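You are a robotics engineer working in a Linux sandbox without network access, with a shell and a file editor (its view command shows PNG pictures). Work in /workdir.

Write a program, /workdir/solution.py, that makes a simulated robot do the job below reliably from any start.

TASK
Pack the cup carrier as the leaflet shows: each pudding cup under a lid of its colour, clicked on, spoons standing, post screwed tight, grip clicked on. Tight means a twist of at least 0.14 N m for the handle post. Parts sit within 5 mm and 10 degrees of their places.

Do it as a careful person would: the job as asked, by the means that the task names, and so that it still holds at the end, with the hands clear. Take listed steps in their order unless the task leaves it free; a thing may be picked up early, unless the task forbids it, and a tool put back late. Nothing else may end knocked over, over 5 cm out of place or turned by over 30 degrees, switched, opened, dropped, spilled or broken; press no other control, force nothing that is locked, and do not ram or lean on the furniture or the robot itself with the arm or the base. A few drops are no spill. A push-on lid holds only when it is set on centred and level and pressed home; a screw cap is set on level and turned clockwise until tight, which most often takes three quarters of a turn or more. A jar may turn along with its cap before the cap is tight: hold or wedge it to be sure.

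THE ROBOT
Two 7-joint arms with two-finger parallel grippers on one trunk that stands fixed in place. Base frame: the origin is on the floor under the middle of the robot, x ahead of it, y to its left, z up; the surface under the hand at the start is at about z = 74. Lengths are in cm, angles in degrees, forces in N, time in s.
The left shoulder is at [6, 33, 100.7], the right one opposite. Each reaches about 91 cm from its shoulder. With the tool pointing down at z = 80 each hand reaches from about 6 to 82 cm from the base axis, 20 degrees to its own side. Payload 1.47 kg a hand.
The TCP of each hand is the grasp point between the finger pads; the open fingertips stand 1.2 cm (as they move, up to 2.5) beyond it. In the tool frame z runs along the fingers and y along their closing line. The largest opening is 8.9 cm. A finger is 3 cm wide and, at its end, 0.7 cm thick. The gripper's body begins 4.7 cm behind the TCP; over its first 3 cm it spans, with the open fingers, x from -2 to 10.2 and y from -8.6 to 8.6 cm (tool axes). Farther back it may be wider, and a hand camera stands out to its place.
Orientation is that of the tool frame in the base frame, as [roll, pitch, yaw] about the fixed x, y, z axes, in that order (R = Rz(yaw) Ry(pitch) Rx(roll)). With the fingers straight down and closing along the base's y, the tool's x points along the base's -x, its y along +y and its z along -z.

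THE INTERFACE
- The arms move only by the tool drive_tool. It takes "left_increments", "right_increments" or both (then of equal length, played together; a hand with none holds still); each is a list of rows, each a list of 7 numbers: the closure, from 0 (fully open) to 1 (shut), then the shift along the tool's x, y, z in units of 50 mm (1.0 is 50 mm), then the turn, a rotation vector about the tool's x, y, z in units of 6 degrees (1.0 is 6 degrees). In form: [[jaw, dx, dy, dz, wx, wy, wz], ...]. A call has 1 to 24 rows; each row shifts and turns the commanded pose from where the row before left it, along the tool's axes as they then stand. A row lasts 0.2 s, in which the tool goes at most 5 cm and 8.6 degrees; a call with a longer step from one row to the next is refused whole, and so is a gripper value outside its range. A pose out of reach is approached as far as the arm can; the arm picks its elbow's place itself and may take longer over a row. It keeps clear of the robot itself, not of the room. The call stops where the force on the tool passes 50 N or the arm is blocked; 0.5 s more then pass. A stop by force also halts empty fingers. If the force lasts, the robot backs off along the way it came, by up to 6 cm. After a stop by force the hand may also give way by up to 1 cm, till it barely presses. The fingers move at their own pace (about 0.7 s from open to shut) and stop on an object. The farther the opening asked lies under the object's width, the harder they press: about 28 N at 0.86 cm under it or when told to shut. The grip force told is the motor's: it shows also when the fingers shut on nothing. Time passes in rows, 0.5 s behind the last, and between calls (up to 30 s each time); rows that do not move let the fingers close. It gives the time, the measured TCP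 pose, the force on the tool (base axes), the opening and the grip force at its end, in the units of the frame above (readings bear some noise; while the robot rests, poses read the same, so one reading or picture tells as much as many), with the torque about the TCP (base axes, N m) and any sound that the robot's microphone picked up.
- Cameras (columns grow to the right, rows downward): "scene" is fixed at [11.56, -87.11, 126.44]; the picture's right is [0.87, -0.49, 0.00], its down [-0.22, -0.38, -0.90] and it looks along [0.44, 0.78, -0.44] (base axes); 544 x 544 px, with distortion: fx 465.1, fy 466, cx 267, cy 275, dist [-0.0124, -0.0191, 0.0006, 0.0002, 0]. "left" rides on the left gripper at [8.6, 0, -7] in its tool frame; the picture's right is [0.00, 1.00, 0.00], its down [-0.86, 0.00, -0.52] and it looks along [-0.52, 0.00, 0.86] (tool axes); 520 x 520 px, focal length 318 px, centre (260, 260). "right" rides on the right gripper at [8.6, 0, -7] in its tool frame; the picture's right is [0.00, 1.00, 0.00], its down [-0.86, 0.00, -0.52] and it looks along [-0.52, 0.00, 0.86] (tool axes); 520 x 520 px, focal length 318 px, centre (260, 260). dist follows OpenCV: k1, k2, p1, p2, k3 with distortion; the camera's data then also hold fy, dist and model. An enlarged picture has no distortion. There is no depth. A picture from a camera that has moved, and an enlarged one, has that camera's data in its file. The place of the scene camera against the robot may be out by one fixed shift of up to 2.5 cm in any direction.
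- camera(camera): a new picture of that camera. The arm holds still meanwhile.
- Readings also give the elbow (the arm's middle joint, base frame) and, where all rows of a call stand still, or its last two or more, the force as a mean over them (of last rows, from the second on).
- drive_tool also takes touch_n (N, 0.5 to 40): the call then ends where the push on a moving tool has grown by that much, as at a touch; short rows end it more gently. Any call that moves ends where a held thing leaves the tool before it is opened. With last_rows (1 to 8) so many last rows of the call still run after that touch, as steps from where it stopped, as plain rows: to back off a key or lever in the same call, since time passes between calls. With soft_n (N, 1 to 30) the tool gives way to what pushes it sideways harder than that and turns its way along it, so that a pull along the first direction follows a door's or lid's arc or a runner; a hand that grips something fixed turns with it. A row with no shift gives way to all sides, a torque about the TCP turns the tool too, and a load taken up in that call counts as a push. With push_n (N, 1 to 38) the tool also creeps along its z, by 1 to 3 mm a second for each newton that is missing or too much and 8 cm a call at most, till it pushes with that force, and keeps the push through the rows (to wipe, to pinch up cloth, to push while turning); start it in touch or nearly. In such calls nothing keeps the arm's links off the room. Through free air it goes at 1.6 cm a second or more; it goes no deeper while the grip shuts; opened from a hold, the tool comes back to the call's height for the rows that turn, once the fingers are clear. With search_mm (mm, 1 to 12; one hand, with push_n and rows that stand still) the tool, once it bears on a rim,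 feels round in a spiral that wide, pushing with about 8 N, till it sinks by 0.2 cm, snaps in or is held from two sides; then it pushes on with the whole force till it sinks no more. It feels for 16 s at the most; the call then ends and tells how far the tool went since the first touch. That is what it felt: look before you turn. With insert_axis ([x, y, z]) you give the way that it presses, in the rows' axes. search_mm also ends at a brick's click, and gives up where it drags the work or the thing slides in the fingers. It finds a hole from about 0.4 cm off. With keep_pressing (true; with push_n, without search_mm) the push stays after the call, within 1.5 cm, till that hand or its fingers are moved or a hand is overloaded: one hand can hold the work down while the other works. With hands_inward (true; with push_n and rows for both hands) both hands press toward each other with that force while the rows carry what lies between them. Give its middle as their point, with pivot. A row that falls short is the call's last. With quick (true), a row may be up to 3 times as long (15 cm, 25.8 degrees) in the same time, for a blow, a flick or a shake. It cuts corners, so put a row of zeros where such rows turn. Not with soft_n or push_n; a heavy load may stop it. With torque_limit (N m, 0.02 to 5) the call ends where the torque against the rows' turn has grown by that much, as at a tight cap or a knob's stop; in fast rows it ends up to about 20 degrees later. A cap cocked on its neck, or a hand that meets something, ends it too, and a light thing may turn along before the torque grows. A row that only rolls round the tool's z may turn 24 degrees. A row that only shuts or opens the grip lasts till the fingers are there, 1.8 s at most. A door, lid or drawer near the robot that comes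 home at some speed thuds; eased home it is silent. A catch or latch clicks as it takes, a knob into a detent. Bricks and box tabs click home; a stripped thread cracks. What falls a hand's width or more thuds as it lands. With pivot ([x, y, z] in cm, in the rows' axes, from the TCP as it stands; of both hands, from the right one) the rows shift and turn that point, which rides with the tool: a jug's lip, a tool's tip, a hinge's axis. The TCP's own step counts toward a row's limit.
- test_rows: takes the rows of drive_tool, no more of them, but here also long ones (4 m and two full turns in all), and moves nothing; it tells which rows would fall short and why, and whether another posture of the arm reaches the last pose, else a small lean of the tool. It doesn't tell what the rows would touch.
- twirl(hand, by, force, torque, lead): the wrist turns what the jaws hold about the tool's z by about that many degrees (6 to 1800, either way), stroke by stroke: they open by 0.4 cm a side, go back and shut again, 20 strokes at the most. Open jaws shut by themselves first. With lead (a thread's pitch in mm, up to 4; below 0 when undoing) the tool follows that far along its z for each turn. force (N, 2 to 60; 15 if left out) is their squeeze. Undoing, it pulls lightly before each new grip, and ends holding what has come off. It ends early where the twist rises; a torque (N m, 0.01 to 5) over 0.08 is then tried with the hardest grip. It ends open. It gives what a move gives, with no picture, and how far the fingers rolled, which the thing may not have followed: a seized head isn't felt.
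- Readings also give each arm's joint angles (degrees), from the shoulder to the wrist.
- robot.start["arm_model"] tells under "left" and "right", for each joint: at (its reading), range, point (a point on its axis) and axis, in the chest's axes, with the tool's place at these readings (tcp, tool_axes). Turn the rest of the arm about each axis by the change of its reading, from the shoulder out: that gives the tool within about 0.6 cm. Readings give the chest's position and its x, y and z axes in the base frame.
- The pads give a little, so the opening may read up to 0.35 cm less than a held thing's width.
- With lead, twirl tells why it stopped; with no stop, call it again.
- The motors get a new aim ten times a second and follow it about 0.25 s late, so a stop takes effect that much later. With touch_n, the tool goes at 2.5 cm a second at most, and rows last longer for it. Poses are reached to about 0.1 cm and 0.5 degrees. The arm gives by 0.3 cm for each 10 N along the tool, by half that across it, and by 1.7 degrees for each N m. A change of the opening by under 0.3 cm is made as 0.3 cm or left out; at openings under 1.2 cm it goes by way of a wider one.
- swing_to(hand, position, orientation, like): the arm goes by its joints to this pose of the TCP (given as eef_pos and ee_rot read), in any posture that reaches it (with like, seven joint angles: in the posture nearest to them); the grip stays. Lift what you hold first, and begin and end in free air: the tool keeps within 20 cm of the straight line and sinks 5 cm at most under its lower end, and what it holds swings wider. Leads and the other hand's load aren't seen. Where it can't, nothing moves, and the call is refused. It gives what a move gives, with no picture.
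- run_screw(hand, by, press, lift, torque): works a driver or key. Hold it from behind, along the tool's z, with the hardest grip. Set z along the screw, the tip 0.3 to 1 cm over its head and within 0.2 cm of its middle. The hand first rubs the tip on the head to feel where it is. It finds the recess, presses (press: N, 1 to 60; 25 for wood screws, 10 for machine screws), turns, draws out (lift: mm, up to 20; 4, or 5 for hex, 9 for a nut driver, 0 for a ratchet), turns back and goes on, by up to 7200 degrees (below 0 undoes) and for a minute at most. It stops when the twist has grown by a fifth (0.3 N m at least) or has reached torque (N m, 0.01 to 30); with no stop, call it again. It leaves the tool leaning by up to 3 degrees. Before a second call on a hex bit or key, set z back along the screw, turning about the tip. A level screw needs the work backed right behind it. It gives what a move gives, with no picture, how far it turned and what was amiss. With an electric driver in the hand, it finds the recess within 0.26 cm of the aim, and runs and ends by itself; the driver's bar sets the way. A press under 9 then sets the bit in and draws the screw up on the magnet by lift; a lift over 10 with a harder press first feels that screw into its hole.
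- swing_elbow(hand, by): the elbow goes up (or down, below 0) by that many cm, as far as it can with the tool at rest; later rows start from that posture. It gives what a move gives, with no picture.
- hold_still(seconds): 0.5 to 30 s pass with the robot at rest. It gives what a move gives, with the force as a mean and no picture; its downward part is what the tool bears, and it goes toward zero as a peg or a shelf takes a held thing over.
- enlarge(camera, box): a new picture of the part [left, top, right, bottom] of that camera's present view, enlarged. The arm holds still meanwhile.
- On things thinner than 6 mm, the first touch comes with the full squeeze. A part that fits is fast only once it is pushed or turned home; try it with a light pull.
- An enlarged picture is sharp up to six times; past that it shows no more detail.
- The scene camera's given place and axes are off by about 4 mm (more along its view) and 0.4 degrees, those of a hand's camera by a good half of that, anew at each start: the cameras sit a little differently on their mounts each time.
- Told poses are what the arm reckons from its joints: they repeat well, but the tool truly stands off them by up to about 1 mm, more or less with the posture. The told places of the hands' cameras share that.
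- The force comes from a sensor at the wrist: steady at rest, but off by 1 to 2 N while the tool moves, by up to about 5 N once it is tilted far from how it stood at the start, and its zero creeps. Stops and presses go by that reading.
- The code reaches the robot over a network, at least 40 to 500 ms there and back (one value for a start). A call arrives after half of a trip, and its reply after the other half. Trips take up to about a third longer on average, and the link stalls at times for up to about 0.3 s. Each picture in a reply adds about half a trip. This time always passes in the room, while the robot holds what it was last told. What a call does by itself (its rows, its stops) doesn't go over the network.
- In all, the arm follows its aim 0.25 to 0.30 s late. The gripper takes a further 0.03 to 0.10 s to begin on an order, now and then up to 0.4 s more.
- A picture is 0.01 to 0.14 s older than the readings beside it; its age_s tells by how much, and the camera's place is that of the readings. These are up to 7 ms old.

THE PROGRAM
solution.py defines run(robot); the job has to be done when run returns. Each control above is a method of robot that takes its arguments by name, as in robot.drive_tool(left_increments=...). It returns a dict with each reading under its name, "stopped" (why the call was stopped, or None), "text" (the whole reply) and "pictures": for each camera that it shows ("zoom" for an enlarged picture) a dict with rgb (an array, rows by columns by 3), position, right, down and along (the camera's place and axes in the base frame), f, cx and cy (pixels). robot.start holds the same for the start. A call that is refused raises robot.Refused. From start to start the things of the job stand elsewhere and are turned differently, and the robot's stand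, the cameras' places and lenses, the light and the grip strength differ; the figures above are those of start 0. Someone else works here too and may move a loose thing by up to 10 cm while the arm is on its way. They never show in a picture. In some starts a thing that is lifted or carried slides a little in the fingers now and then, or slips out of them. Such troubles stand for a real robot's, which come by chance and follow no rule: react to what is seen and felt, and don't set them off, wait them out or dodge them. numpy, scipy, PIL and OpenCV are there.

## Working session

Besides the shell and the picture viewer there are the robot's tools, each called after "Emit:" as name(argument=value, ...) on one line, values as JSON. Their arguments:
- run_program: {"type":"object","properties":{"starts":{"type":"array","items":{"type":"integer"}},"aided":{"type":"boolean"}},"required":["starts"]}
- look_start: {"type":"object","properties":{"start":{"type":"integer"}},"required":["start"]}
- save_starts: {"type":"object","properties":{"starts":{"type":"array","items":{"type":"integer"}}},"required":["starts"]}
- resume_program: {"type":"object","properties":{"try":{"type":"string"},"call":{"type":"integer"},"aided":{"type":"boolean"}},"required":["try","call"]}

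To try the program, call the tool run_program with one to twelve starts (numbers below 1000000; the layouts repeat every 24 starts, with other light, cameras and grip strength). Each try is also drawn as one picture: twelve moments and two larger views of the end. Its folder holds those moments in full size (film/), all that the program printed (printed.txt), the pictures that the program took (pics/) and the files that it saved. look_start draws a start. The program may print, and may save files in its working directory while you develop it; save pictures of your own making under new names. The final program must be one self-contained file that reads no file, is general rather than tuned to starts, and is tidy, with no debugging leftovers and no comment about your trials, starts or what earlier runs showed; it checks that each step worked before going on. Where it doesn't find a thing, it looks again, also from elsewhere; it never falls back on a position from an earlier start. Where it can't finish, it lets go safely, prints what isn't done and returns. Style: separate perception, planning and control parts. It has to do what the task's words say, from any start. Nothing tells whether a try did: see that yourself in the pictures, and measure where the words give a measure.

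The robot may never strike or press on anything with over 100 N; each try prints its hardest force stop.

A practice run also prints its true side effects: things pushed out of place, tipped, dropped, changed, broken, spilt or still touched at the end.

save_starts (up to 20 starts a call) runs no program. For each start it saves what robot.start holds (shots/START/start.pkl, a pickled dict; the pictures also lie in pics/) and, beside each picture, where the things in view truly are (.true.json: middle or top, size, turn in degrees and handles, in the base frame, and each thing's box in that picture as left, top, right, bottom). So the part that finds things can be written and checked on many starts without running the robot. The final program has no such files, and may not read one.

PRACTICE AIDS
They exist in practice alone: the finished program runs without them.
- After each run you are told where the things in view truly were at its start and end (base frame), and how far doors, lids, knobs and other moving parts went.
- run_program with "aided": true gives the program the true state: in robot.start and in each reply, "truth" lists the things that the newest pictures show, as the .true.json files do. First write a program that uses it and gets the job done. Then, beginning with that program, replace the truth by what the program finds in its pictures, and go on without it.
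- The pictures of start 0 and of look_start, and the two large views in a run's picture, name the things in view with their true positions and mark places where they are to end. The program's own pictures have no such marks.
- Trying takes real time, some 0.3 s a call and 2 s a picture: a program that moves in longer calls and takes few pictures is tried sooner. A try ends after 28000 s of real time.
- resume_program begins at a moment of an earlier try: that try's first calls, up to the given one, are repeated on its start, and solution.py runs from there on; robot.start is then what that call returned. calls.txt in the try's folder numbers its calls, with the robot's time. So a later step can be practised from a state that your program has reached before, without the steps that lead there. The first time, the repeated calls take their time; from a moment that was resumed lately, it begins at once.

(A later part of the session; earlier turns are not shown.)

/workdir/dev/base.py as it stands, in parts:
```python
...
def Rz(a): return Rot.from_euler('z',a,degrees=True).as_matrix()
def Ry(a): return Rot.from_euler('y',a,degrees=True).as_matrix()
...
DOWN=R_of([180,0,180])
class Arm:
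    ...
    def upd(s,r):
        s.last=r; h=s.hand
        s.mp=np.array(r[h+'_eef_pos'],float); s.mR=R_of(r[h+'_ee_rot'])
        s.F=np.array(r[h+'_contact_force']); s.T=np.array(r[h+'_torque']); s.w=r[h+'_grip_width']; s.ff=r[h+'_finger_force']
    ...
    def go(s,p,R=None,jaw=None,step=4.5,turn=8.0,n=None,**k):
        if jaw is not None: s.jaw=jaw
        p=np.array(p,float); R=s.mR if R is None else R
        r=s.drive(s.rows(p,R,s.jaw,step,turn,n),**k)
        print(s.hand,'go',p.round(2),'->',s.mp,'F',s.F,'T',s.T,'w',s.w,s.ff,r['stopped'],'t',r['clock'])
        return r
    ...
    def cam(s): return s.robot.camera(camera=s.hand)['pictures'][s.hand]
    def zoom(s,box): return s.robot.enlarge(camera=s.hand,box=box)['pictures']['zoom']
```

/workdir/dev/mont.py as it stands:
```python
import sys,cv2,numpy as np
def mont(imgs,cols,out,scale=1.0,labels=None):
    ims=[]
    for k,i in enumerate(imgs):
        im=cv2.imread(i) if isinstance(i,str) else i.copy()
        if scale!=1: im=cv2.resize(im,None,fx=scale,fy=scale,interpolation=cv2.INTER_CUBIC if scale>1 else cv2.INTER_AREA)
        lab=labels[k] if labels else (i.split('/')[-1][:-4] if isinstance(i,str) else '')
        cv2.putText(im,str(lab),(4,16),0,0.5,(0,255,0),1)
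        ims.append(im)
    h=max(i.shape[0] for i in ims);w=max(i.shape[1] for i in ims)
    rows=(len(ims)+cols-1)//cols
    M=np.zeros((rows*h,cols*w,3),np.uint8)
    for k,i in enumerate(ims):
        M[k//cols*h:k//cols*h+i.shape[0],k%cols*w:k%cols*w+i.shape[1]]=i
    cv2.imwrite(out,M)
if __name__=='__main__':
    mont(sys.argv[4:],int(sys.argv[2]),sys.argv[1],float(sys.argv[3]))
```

View /workdir/view/a.png

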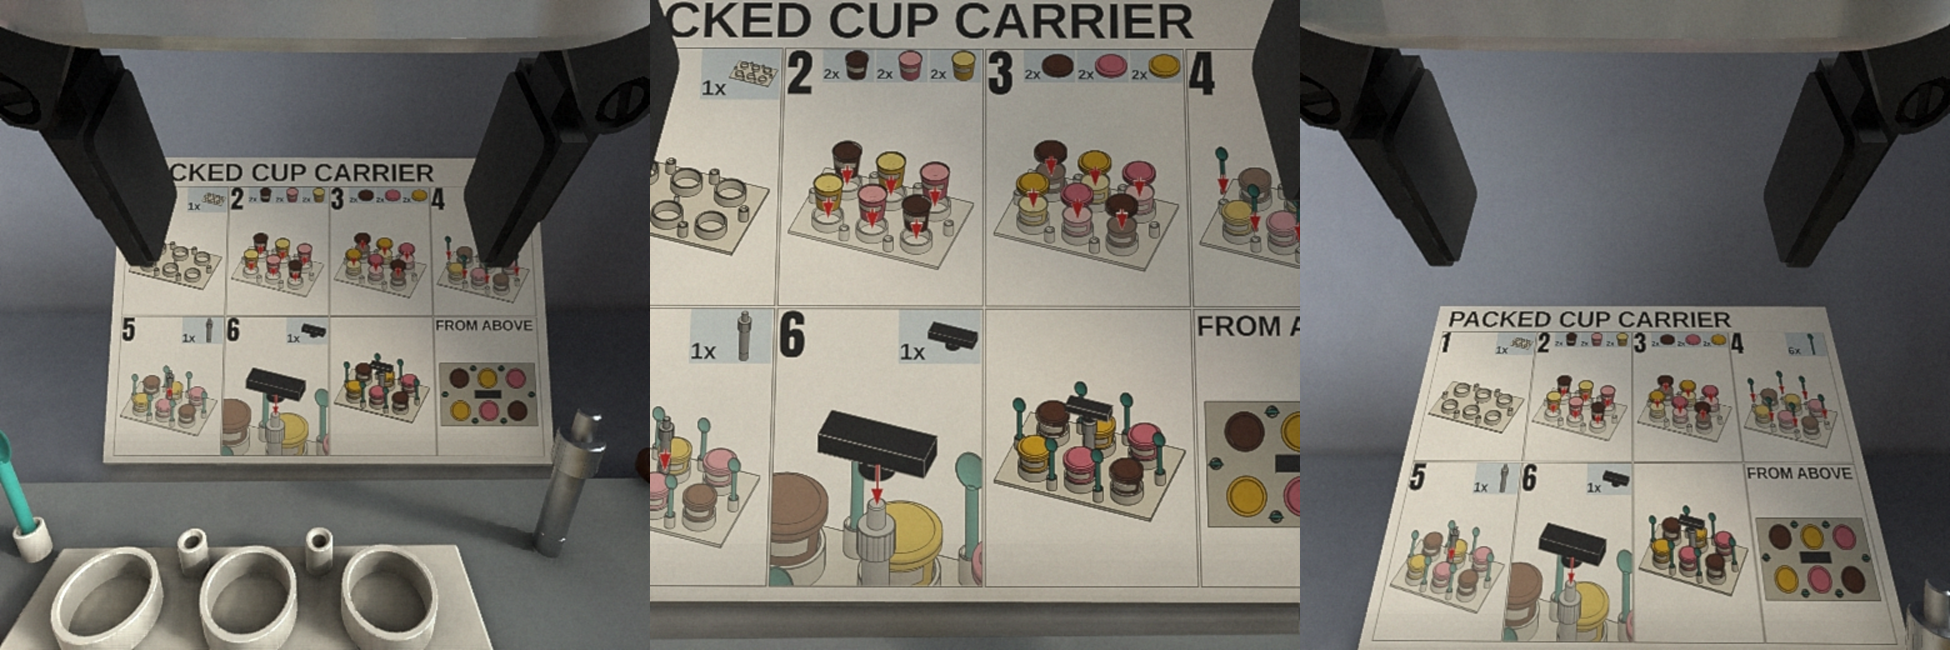

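View /workdir/view/b.png

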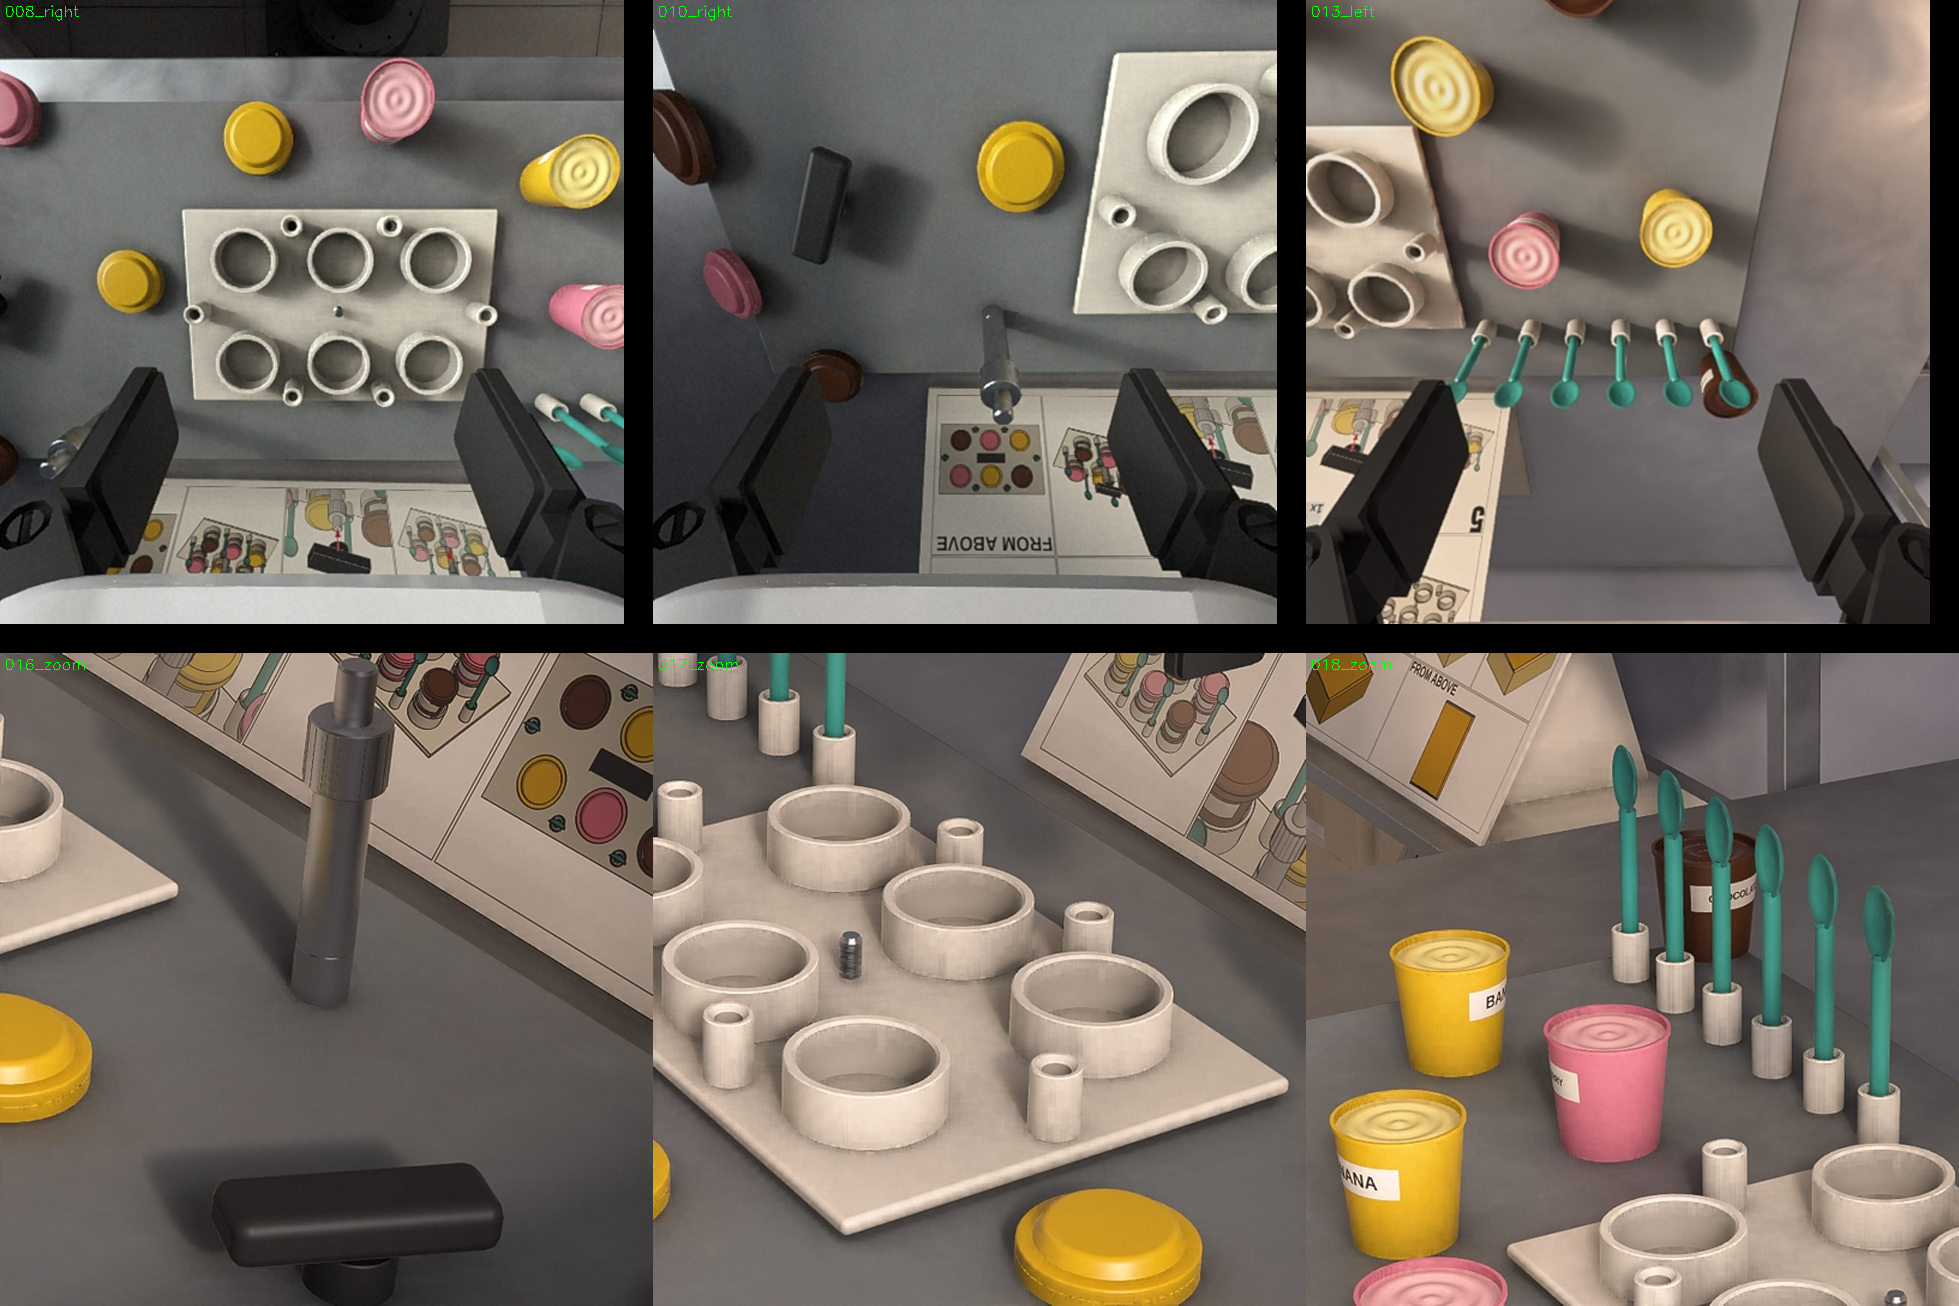

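```bash
cd /workdir; cat > dev/e1.py <<'E'
def run(robot):
    R=Arm(robot,'right');L=Arm(robot,'left')
    R.go([68,-12,106],Ry(-45)@DOWN)
    c=R.cam()
    def proj(c,P):
        d=np.array(P)-c['position']; z=d@c['along']; return c['cx']+c['f']*(d@c['right'])/z, c['cy']+c['f']*(d@c['down'])/z
    R.go([62,-12,104],Ry(-55)@DOWN)
    # panels (picture is upside down)
    for (u,v) in [(158,305),(250,305),(345,305),(415,305),(115,440),(200,440),(315,440),(420,440)]:
        u,v=520-u,520-v
        R.zoom([u-55,v-55,u+55,v+55])
    R.go([62,-12,100],DOWN)
E
cat dev/base.py dev/e1.py > solution.py
```

```text
(no output)
```

Emit:
run_program(starts=[0], aided=true)

```text
start 0: the program ran to its end; ended at 8 s after 12 calls; force stops 0; side effects: none; picture: runs/004_start0/film.png
truly, at the start (base frame, cm): yellow pudding cup middle [49.9, 9.4, 78.1], turned -87.0 degrees; teal sundae spoon middle [70.0, 29.0, 81.1], turned -90.0 degrees; pink pudding cup middle [60.7, 13.2, 78.1], turned -120.0 degrees; teal sundae spoon middle [70.0, 24.7, 81.1], turned -90.0 degrees; brown pudding cup middle [44.0, 18.1, 78.1], turned -85.0 degrees; teal sundae spoon middle [70.0, 20.4, 81.1], turned -90.0 degrees; brown pudding cup middle [74.9, 30.6, 78.1], turned 15.0 degrees; teal sundae spoon middle [70.0, 16.1, 81.1], turned -90.0 degrees; yellow pudding cup middle [58.9, 24.3, 78.1], turned 56.0 degrees; teal sundae spoon middle [70.0, 11.8, 81.1], turned -90.0 degrees; pink pudding cup middle [45.0, -4.3, 78.1], turned 88.0 degrees; teal sundae spoon middle [70.0, 7.5, 81.1], turned -90.0 degrees; yellow cup lid middle [58.5, -26.5, 76.4], turned -90.0 degrees; pink cup lid middle [44.4, -35.7, 76.4], turned -67.0 degrees; brown cup lid middle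 [76.3, -42.4, 76.4], turned 27.0 degrees; brown cup lid middle [56.6, -48.6, 76.1], turned -178.0 degrees
truly, at the end (base frame, cm): yellow pudding cup middle [49.9, 9.4, 78.1], turned -87.0 degrees; teal sundae spoon middle [70.0, 29.0, 81.1], turned -90.0 degrees; pink pudding cup middle [60.7, 13.2, 78.1], turned -120.0 degrees; teal sundae spoon middle [70.0, 24.7, 81.1], turned -90.0 degrees; brown pudding cup middle [44.0, 18.1, 78.1], turned -85.0 degrees; teal sundae spoon middle [70.0, 20.4, 81.1], turned -90.0 degrees; brown pudding cup middle [74.9, 30.6, 78.1], turned 15.0 degrees; teal sundae spoon middle [70.0, 16.1, 81.1], turned -90.0 degrees; yellow pudding cup middle [58.9, 24.3, 78.1], turned 56.0 degrees; teal sundae spoon middle [70.0, 11.8, 81.1], turned -90.0 degrees; pink pudding cup middle [45.0, -4.3, 78.1], turned 88.0 degrees; teal sundae spoon middle [70.0, 7.5, 81.1], turned -90.0 degrees; yellow cup lid middle [58.5, -26.5, 76.4], turned -90.0 degrees; pink cup lid middle [44.4, -35.7, 76.4], turned -67.0 degrees; brown cup lid middle [76.3, -42.4, 76.4], turned 27.0 degrees; brown cup lid middle [56.6, -48.6, 76.1], turned -178.0 degrees
right go [ 68. -12. 106.] -> [ 68.01 -12.12 106.05] F [ 0.2 -0.5  0.3] T [0.04 0.05 0.06] w 8.89 0.1 None t 2.0
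right go [ 62. -12. 104.] -> [ 62.   -12.06 103.86] F [ 0.4 -0.8  0.1] T [0.03 0.07 0.09] w 8.89 0.0 None t 3.4
right go [ 62. -12. 100.] -> [ 62.   -11.89 100.09] F [-0.1 -0.1  0.3] T [ 0.01 -0.02  0.  ] w 8.89 0.1 None t 7.7
```

```bash
cd /workdir; python3 - <<'E'
import sys,glob; sys.path.insert(0,'dev')
from mont import *
d='runs/004_start0/pics/'
ims=[cv2.imread(n) for n in sorted(glob.glob(d+'*zoom.png'))]
mont([cv2.rotate(i,cv2.ROTATE_180) for i in ims],4,'view/a.png',0.95)
mont([cv2.rotate(ims[i],cv2.ROTATE_180) for i in (1,7,6,3)],2,'view/b.png',1.7)
E
```

```text
(no output)
```

View /workdir/view/b.png

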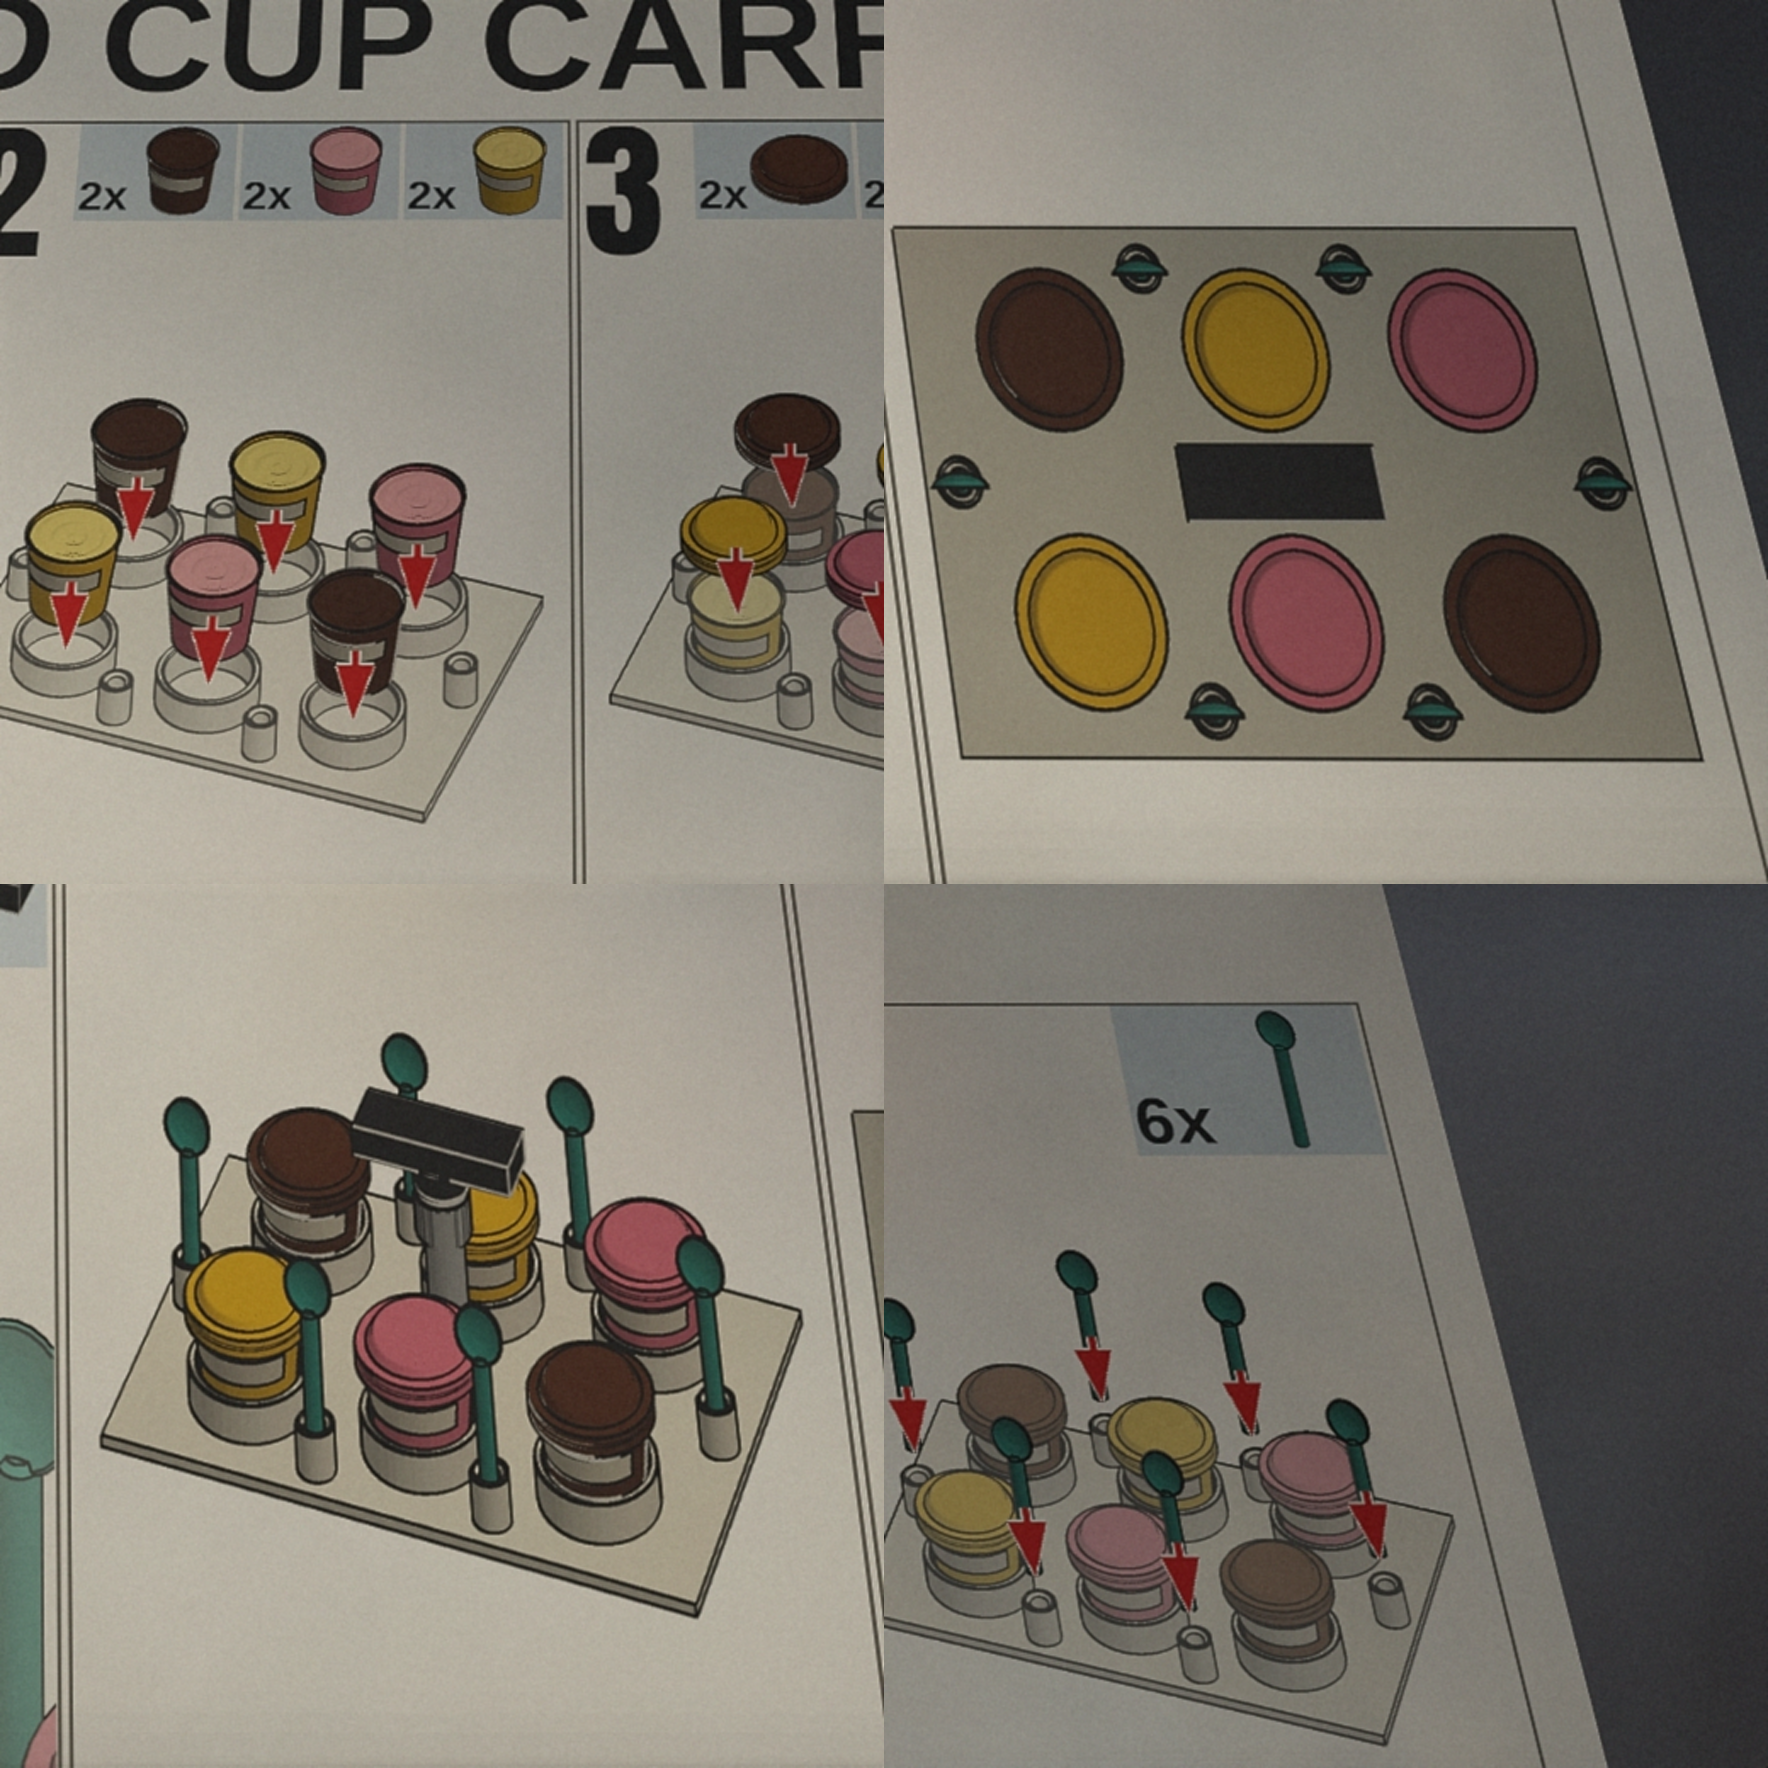

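```bash
cd /workdir; cat >> dev/base.py <<'E'
def proj(c,P):
    d=np.array(P,float)-c['position']; z=d@c['along']; return c['cx']+c['f']*(d@c['right'])/z, c['cy']+c['f']*(d@c['down'])/z
CAMT=np.array([8.55,0,-7.0]); ALONG=np.array([-0.518,0,0.855])
def lookpose(P,dist,pitch,yaw,up=0):
    """camera looks at P from dist; pitch = camera axis from vertical; up = degrees target is above the picture centre"""
    R=Rz(yaw)@Ry(-(pitch+up-31.2))@DOWN
    d=Rz(yaw)@Ry(-pitch)@np.array([0,0,-1.])
    return np.array(P)-dist*d-R@CAMT,R
def zoomat(A,c,P,size):
    u,v=proj(c,P); d=(np.array(P)-c['position'])@c['along']; h=size/2*c['f']/d
    u=np.clip(u,h,520-h);v=np.clip(v,h,520-h)
    return A.zoom([int(u-h),int(v-h),int(u-h)+int(2*h),int(v-h)+int(2*h)])
E
cat > dev/e1.py <<'E'
def run(robot):
    R=Arm(robot,'right');L=Arm(robot,'left')
    C=np.array([59,-10,77])
    def settle(A):
        for i in range(2):
            r=robot.hold_still(seconds=0.5); A.upd(r); print('   ',A.mp,r[A.hand+'_ee_rot'],r[A.hand+'_joint angles'])
    for A,views in ((R,[(30,0,0),(30,25,0),(30,15,60),(30,15,120),(30,15,180),(30,15,-20)]),):
        for d,p,y in views:
            if y==-20:
                A.go(A.mp,Rz(90)@DOWN)
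            A.go(*lookpose(C,d,p,y,8)); settle(A); c=A.cam()
    # close views of carrier parts
    R.go(*lookpose(C,22,35,0,8)); settle(R); c=R.cam()
    zoomat(R,c,C,8); zoomat(R,c,C+[-7.5,4,0],8); zoomat(R,c,C+[-4.5,0,0],8)
    # side view of post, grip, lid
    R.go([55,-27,100],DOWN)
    R.go(*lookpose([71,-27,81],27,65,0,10)); settle(R); c=R.cam()
    zoomat(R,c,[71,-27,81],14); zoomat(R,c,[71,-27,84],6); zoomat(R,c,[58.5,-26.5,76.4],8)
    R.go([55,-30,100],DOWN)
    R.go(*lookpose([60,-39,77],24,60,0,18)); settle(R); c=R.cam()
    zoomat(R,c,[60,-39,77],10)
    R.go(*lookpose([60,-39,77],24,5,0,10)); settle(R); c=R.cam()
    zoomat(R,c,[60,-39,77],10)
    R.go([45,-35,105],DOWN)
    L.go([45,20,105],DOWN)
    L.go(*lookpose([70,20,81],27,65,0,10)); settle(L); c=L.cam()
    zoomat(L,c,[70,20.4,81],14); zoomat(L,c,[70,20.4,85],6);  zoomat(L,c,[58.9,24.3,78.1],8)
    L.go(*lookpose([70,20,81],24,10,0,10)); settle(L); c=L.cam()
    zoomat(L,c,[70,20.4,85],6)
    L.go([45,20,105],DOWN)
    c=robot.camera(camera='scene')['pictures']['scene']
    for yaw,jaw in ((60,0),(60,0.8),(150,0.8)):
        R.go([45,-35,100],Rz(yaw)@DOWN,jaw=jaw,n=12)
        u,v=proj(c,[45,-35,108]); robot.enlarge(camera='scene',box=[int(u-115),int(v-115),int(u+115),int(v+115)])
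E
cat dev/base.py dev/e1.py > solution.py
```

```text
(no output)
```

Emit:
run_program(starts=[0], aided=true)

```text
start 0: the program ran to its end; ended at 78 s after 73 calls; force stops 0; side effects: none; picture: runs/005_start0/film.png
truly, at the start (base frame, cm): yellow pudding cup middle [49.9, 9.4, 78.1], turned -87.0 degrees; teal sundae spoon middle [70.0, 29.0, 81.1], turned -90.0 degrees; pink pudding cup middle [60.7, 13.2, 78.1], turned -120.0 degrees; teal sundae spoon middle [70.0, 24.7, 81.1], turned -90.0 degrees; brown pudding cup middle [44.0, 18.1, 78.1], turned -85.0 degrees; teal sundae spoon middle [70.0, 20.4, 81.1], turned -90.0 degrees; brown pudding cup middle [74.9, 30.6, 78.1], turned 15.0 degrees; teal sundae spoon middle [70.0, 16.1, 81.1], turned -90.0 degrees; yellow pudding cup middle [58.9, 24.3, 78.1], turned 56.0 degrees; teal sundae spoon middle [70.0, 11.8, 81.1], turned -90.0 degrees; pink pudding cup middle [45.0, -4.3, 78.1], turned 88.0 degrees; teal sundae spoon middle [70.0, 7.5, 81.1], turned -90.0 degrees; yellow cup lid middle [58.5, -26.5, 76.4], turned -90.0 degrees; pink cup lid middle [44.4, -35.7, 76.4], turned -67.0 degrees; brown cup lid middle [76.3, -42.4, 76.4], turned 27.0 degrees; brown cup lid middle [56.6, -48.6, 76.1], turned -178.0 degrees
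truly, at the end (base frame, cm): yellow pudding cup middle [49.9, 9.4, 78.1], turned -87.0 degrees; teal sundae spoon middle [70.0, 29.0, 81.1], turned -90.0 degrees; pink pudding cup middle [60.7, 13.2, 78.1], turned -120.0 degrees; teal sundae spoon middle [70.0, 24.7, 81.1], turned -90.0 degrees; brown pudding cup middle [44.0, 18.1, 78.1], turned -85.0 degrees; teal sundae spoon middle [70.0, 20.4, 81.1], turned -90.0 degrees; brown pudding cup middle [74.9, 30.6, 78.1], turned 15.0 degrees; teal sundae spoon middle [70.0, 16.1, 81.1], turned -90.0 degrees; yellow pudding cup middle [58.9, 24.3, 78.1], turned 56.0 degrees; teal sundae spoon middle [70.0, 11.8, 81.1], turned -90.0 degrees; pink pudding cup middle [45.0, -4.3, 78.1], turned 88.0 degrees; teal sundae spoon middle [70.0, 7.5, 81.1], turned -90.0 degrees; yellow cup lid middle [58.5, -26.5, 76.4], turned -90.0 degrees; pink cup lid middle [44.4, -35.7, 76.4], turned -67.0 degrees; brown cup lid middle [76.3, -42.4, 76.4], turned 27.0 degrees; brown cup lid middle [56.6, -48.6, 76.1], turned -178.0 degrees
.8, 109.7, -102.5, 112.8, -109.8]
right go [ 55. -27. 100.] -> [ 54.99 -27.04  99.98] F [ 0.1 -0.2  0. ] T [0.02 0.02 0.  ] w 8.89 0.1 None t 34.1
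right go [ 57.55 -27.    93.28] -> [ 57.57 -27.    93.32] F [ 0.1 -0.2  0.3] T [0.01 0.05 0.02] w 8.89 0.0 None t 36.0
    [ 57.57 -26.99  93.24] [180.0, 43.5, 179.8] [-76.1, 99.7, 106.6, 142.7, -121.8, 87.7, -119.0]
    [ 57.57 -26.99  93.24] [180.0, 43.5, 179.8] [-76.1, 99.7, 106.6, 142.7, -121.8, 87.7, -119.0]
right go [ 55. -30. 100.] -> [ 54.99 -29.96 100.03] F [0.1 0.7 0.2] T [-0.12 -0.01  0.  ] w 8.89 0.0 None t 41.1
right go [ 50.17 -39.    90.44] -> [ 50.15 -39.03  90.5 ] F [0.9 0.1 0.3] T [-0.02  0.13 -0.03] w 8.89 0.1 None t 43.0
    [ 50.14 -39.09  90.4 ] [-179.8, 46.7, -179.7] [-114.0, 106.1, 96.4, 158.1, -121.6, 72.3, -137.0]
    [ 50.14 -39.09  90.41] [-179.8, 46.7, -179.7] [-114.0, 106.1, 96.4, 158.1, -121.6, 72.3, -137.0]
right go [ 64.17 -39.    91.8 ] -> [ 64.24 -39.01  91.91] F [ 0.6 -0.3 -0.2] T [0.01 0.06 0.01] w 8.89 0.1 None t 48.1
    [ 64.2  -39.    91.87] [180.0, -15.8, 179.9] [-41.1, 74.5, 95.3, 61.3, -72.1, 116.5, -155.7]
    [ 64.2  -39.01  91.87] [180.0, -15.8, 179.9] [-41.1, 74.6, 95.3, 61.3, -72.1, 116.5, -155.7]
right go [ 45. -35. 105.] -> [ 45.03 -35.05 105.04] F [-0.1  0.2  0.1] T [-0.04  0.01  0.  ] w 8.89 0.0 None t 52.8
left go [ 45.  20. 105.] -> [ 44.96  20.11 105.05] F [ 0.   0.3 -0.1] T [-0.04  0.    0.  ] w 8.89 0.1 None t 56.3
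left go [56.55 20.   93.28] -> [56.57 19.87 93.25] F [-0.4  0.1 -0.1] T [ 0.01 -0.03 -0.13] w 8.89 0.1 None t 59.0
    [56.57 19.87 93.24] [-179.8, 43.9, -179.9] [-71.2, -23.2, 97.6, 138.7, 74.2, -0.4, 140.8]
    [56.57 19.87 93.24] [-179.8, 43.9, -179.9] [-71.2, -23.2, 97.6, 138.7, 74.2, -0.4, 140.8]
left go [72.86 20.   96.11] -> [70.99 19.97 95.72] F [ 0.5 -0.2  0. ] T [0.03 0.05 0.01] w 8.89 0.1 None t 64.7
    [70.99 19.97 95.72] [180.0, -5.0, 179.9] [-149.5, -64.5, 110.1, 37.0, 58.7, 104.0, 175.4]
    [70.99 19.97 95.71] [180.0, -5.0, 179.9] [-149.5, -64.5, 110.1, 37.0, 58.7, 104.0, 175.4]
left go [ 45.  20. 105.] -> [ 44.95  19.98 104.99] F [ 0.4 -0.1 -0.2] T [0.01 0.03 0.  ] w 8.89 0.1 None t 69.7
right go [ 45. -35. 100.] -> [ 45.04 -34.95 100.08] F [-0.1  0.1  0. ] T [-0.03 -0.01  0.  ] w 8.89 0.0 None t 73.0
right go [ 45. -35. 100.] -> [ 45.01 -35.   100.09] F [-0.1  0.   0.2] T [-0.01 -0.01  0.  ] w 1.76 0.0 None t 76.4
right go [ 45. -35. 100.] -> [ 45.01 -35.   100.09] F [ 0.  -0.2  0.3] T [0.01 0.01 0.  ] w 1.76 0.1 None t 77.6
```

```bash
cd /workdir; head -24 runs/005_start0/printed.txt | cut -c1-150; python3 - <<'E'
import sys,glob; sys.path.insert(0,'dev')
from mont import *
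d='runs/005_start0/pics/'
f=sorted(glob.glob(d+'*.png'))[3:]
print([x.split('/')[-1] for x in f])
z=[x for x in f if 'zoom' in x]
mont(z[:12],4,'view/a.png',0.95)
mont(z[12:]+[x for x in f if 'right' in x][:5],4,'view/b.png',0.9)
E
```

```text
right go [ 64.1 -10.   97.2] -> [ 61.57 -11.3   98.24] F [-0.2 -0.2  0.2] T [ 0.01 -0.03 -0.01] w 8.89 0.0 None t 2.8
    [ 61.57 -11.31  98.25] [179.9, -20.5, -180.0] [22.6, 60.0, -21.7, 22.0, 24.9, 119.1, -163.5]
    [ 61.57 -11.31  98.24] [179.9, -20.5, -180.0] [22.6, 60.0, -21.7, 22.0, 24.9, 119.1, -163.5]
right go [ 55.09 -10.    97.46] -> [ 55.02 -10.04  97.46] F [0.  0.  0.1] T [-0.02  0.01  0.  ] w 8.89 0.0 None t 6.9
    [55.03 -9.99 97.51] [-179.8, 1.8, 180.0] [46.1, 13.2, -22.9, 100.7, 4.6, 65.6, -158.0]
    [55.03 -9.99 97.51] [-179.8, 1.8, 180.0] [46.1, 13.2, -22.9, 100.7, 4.6, 65.6, -158.0]
right go [ 58.85 -10.26  97.83] -> [ 58.59 -10.26  97.82] F [-0.6  0.2 -0.2] T [-0.04 -0.09  0.03] w 8.89 0.0 None t 11.8
    [ 58.57 -10.24  97.82] [-179.6, -7.3, -124.7] [-19.2, 75.5, 108.4, 74.8, -79.8, 118.4, -175.3]
    [ 58.57 -10.24  97.82] [-179.6, -7.3, -124.7] [-19.2, 75.5, 108.4, 74.8, -79.8, 118.4, -175.3]
right go [ 59.15 -10.26  97.83] -> [ 58.57 -10.24  97.8 ] F [ 0.1 -0.1 -0.2] T [-0.01  0.01  0.  ] w 8.89 0.1 None t 15.2
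    [ 58.57 -10.27  97.8 ] [-179.6, -7.3, -124.2] [-17.9, 78.9, 112.7, 74.8, -84.3, 121.9, -175.4]
    [ 58.57 -10.27  97.8 ] [-179.6, -7.3, -124.2] [-17.9, 78.9, 112.7, 74.8, -84.3, 121.9, -175.4]
right go [ 59.3  -10.    97.83] -> [ 58.57 -10.27  97.8 ] F [ 0.1 -0.3 -0.2] T [ 0.03  0.02 -0.01] w 8.89 0.0 None t 18.7
    [ 58.57 -10.27  97.8 ] [-179.6, -7.3, -124.2] [-17.9, 78.9, 112.7, 74.8, -84.3, 121.9, -175.4]
    [ 58.57 -10.27  97.8 ] [-179.6, -7.3, -124.2] [-17.9, 78.9, 112.7, 74.8, -84.3, 121.9, -175.4]
right go [ 58.57 -10.27  97.8 ] -> [ 58.57 -10.26  97.79] F [ 0.2  0.1 -0.1] T [-0.03  0.04  0.  ] w 8.89 0.0 None t 22.1
right go [58.72 -9.9  97.83] -> [58.66 -9.89 97.8 ] F [-0.2 -0.2 -0.2] T [ 0.02 -0.01 -0.01] w 8.89 0.1 None t 24.9
    [58.68 -9.92 97.81] [180.0, -8.1, 160.3] [-17.4, 87.4, 123.0, 74.0, -87.7, 124.1, -99.8]
    [58.68 -9.92 97.81] [180.0, -8.1, 160.3] [-17.4, 87.4, 123.0, 74.1, -87.7, 124.1, -99.8]
right go [ 56.18 -10.    89.92] -> [56.19 -9.98 89.92] F [ 0.5  0.  -0.1] T [-0.01  0.09  0.  ] w 8.89 0.0 None t 28.9
    [56.2  -9.98 89.94] [180.0, 11.8, 179.7] [-32.6, 98.7, 114.8, 109.7, -102.5, 112.8, -109.8]
    [56.2  -9.98 89.94] [180.0, 11.8, 179.7] [-32.6, 98.7, 114.8, 109.7, -102.5, 112.8, -109.8]
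right go [ 55. -27. 100.] -> [ 54.99 -27.04  99.98] F [ 0.1 -0.2  0. ] T [0.02 0.02 0.  ] w 8.89 0.1 None t 34.1
right go [ 57.55 -27.    93.28] -> [ 57.57 -27.    93.32] F [ 0.1 -0.2  0.3] T [0.01 0.05 0.02] w 8.89 0.0 None t 36.0
['005_right.png', '009_right.png', '014_right.png', '019_right.png', '023_right.png', '029_right.png', '034_right.png', '035_zoom.png', '036_zoom.png', '037_zoom.png', '043_right.png', '044_zoom.png', '045_zoom.png', '046_zoom.png', '052_right.png', '053_zoom.png', '058_right.png', '059_zoom.png', '067_left.png', '068_zoom.png', '069_zoom.png', '070_zoom.png', '075_left.png', '076_zoom.png', '078_scene.png', '080_zoom.png', '083_zoom.png', '085_zoom.png']
```

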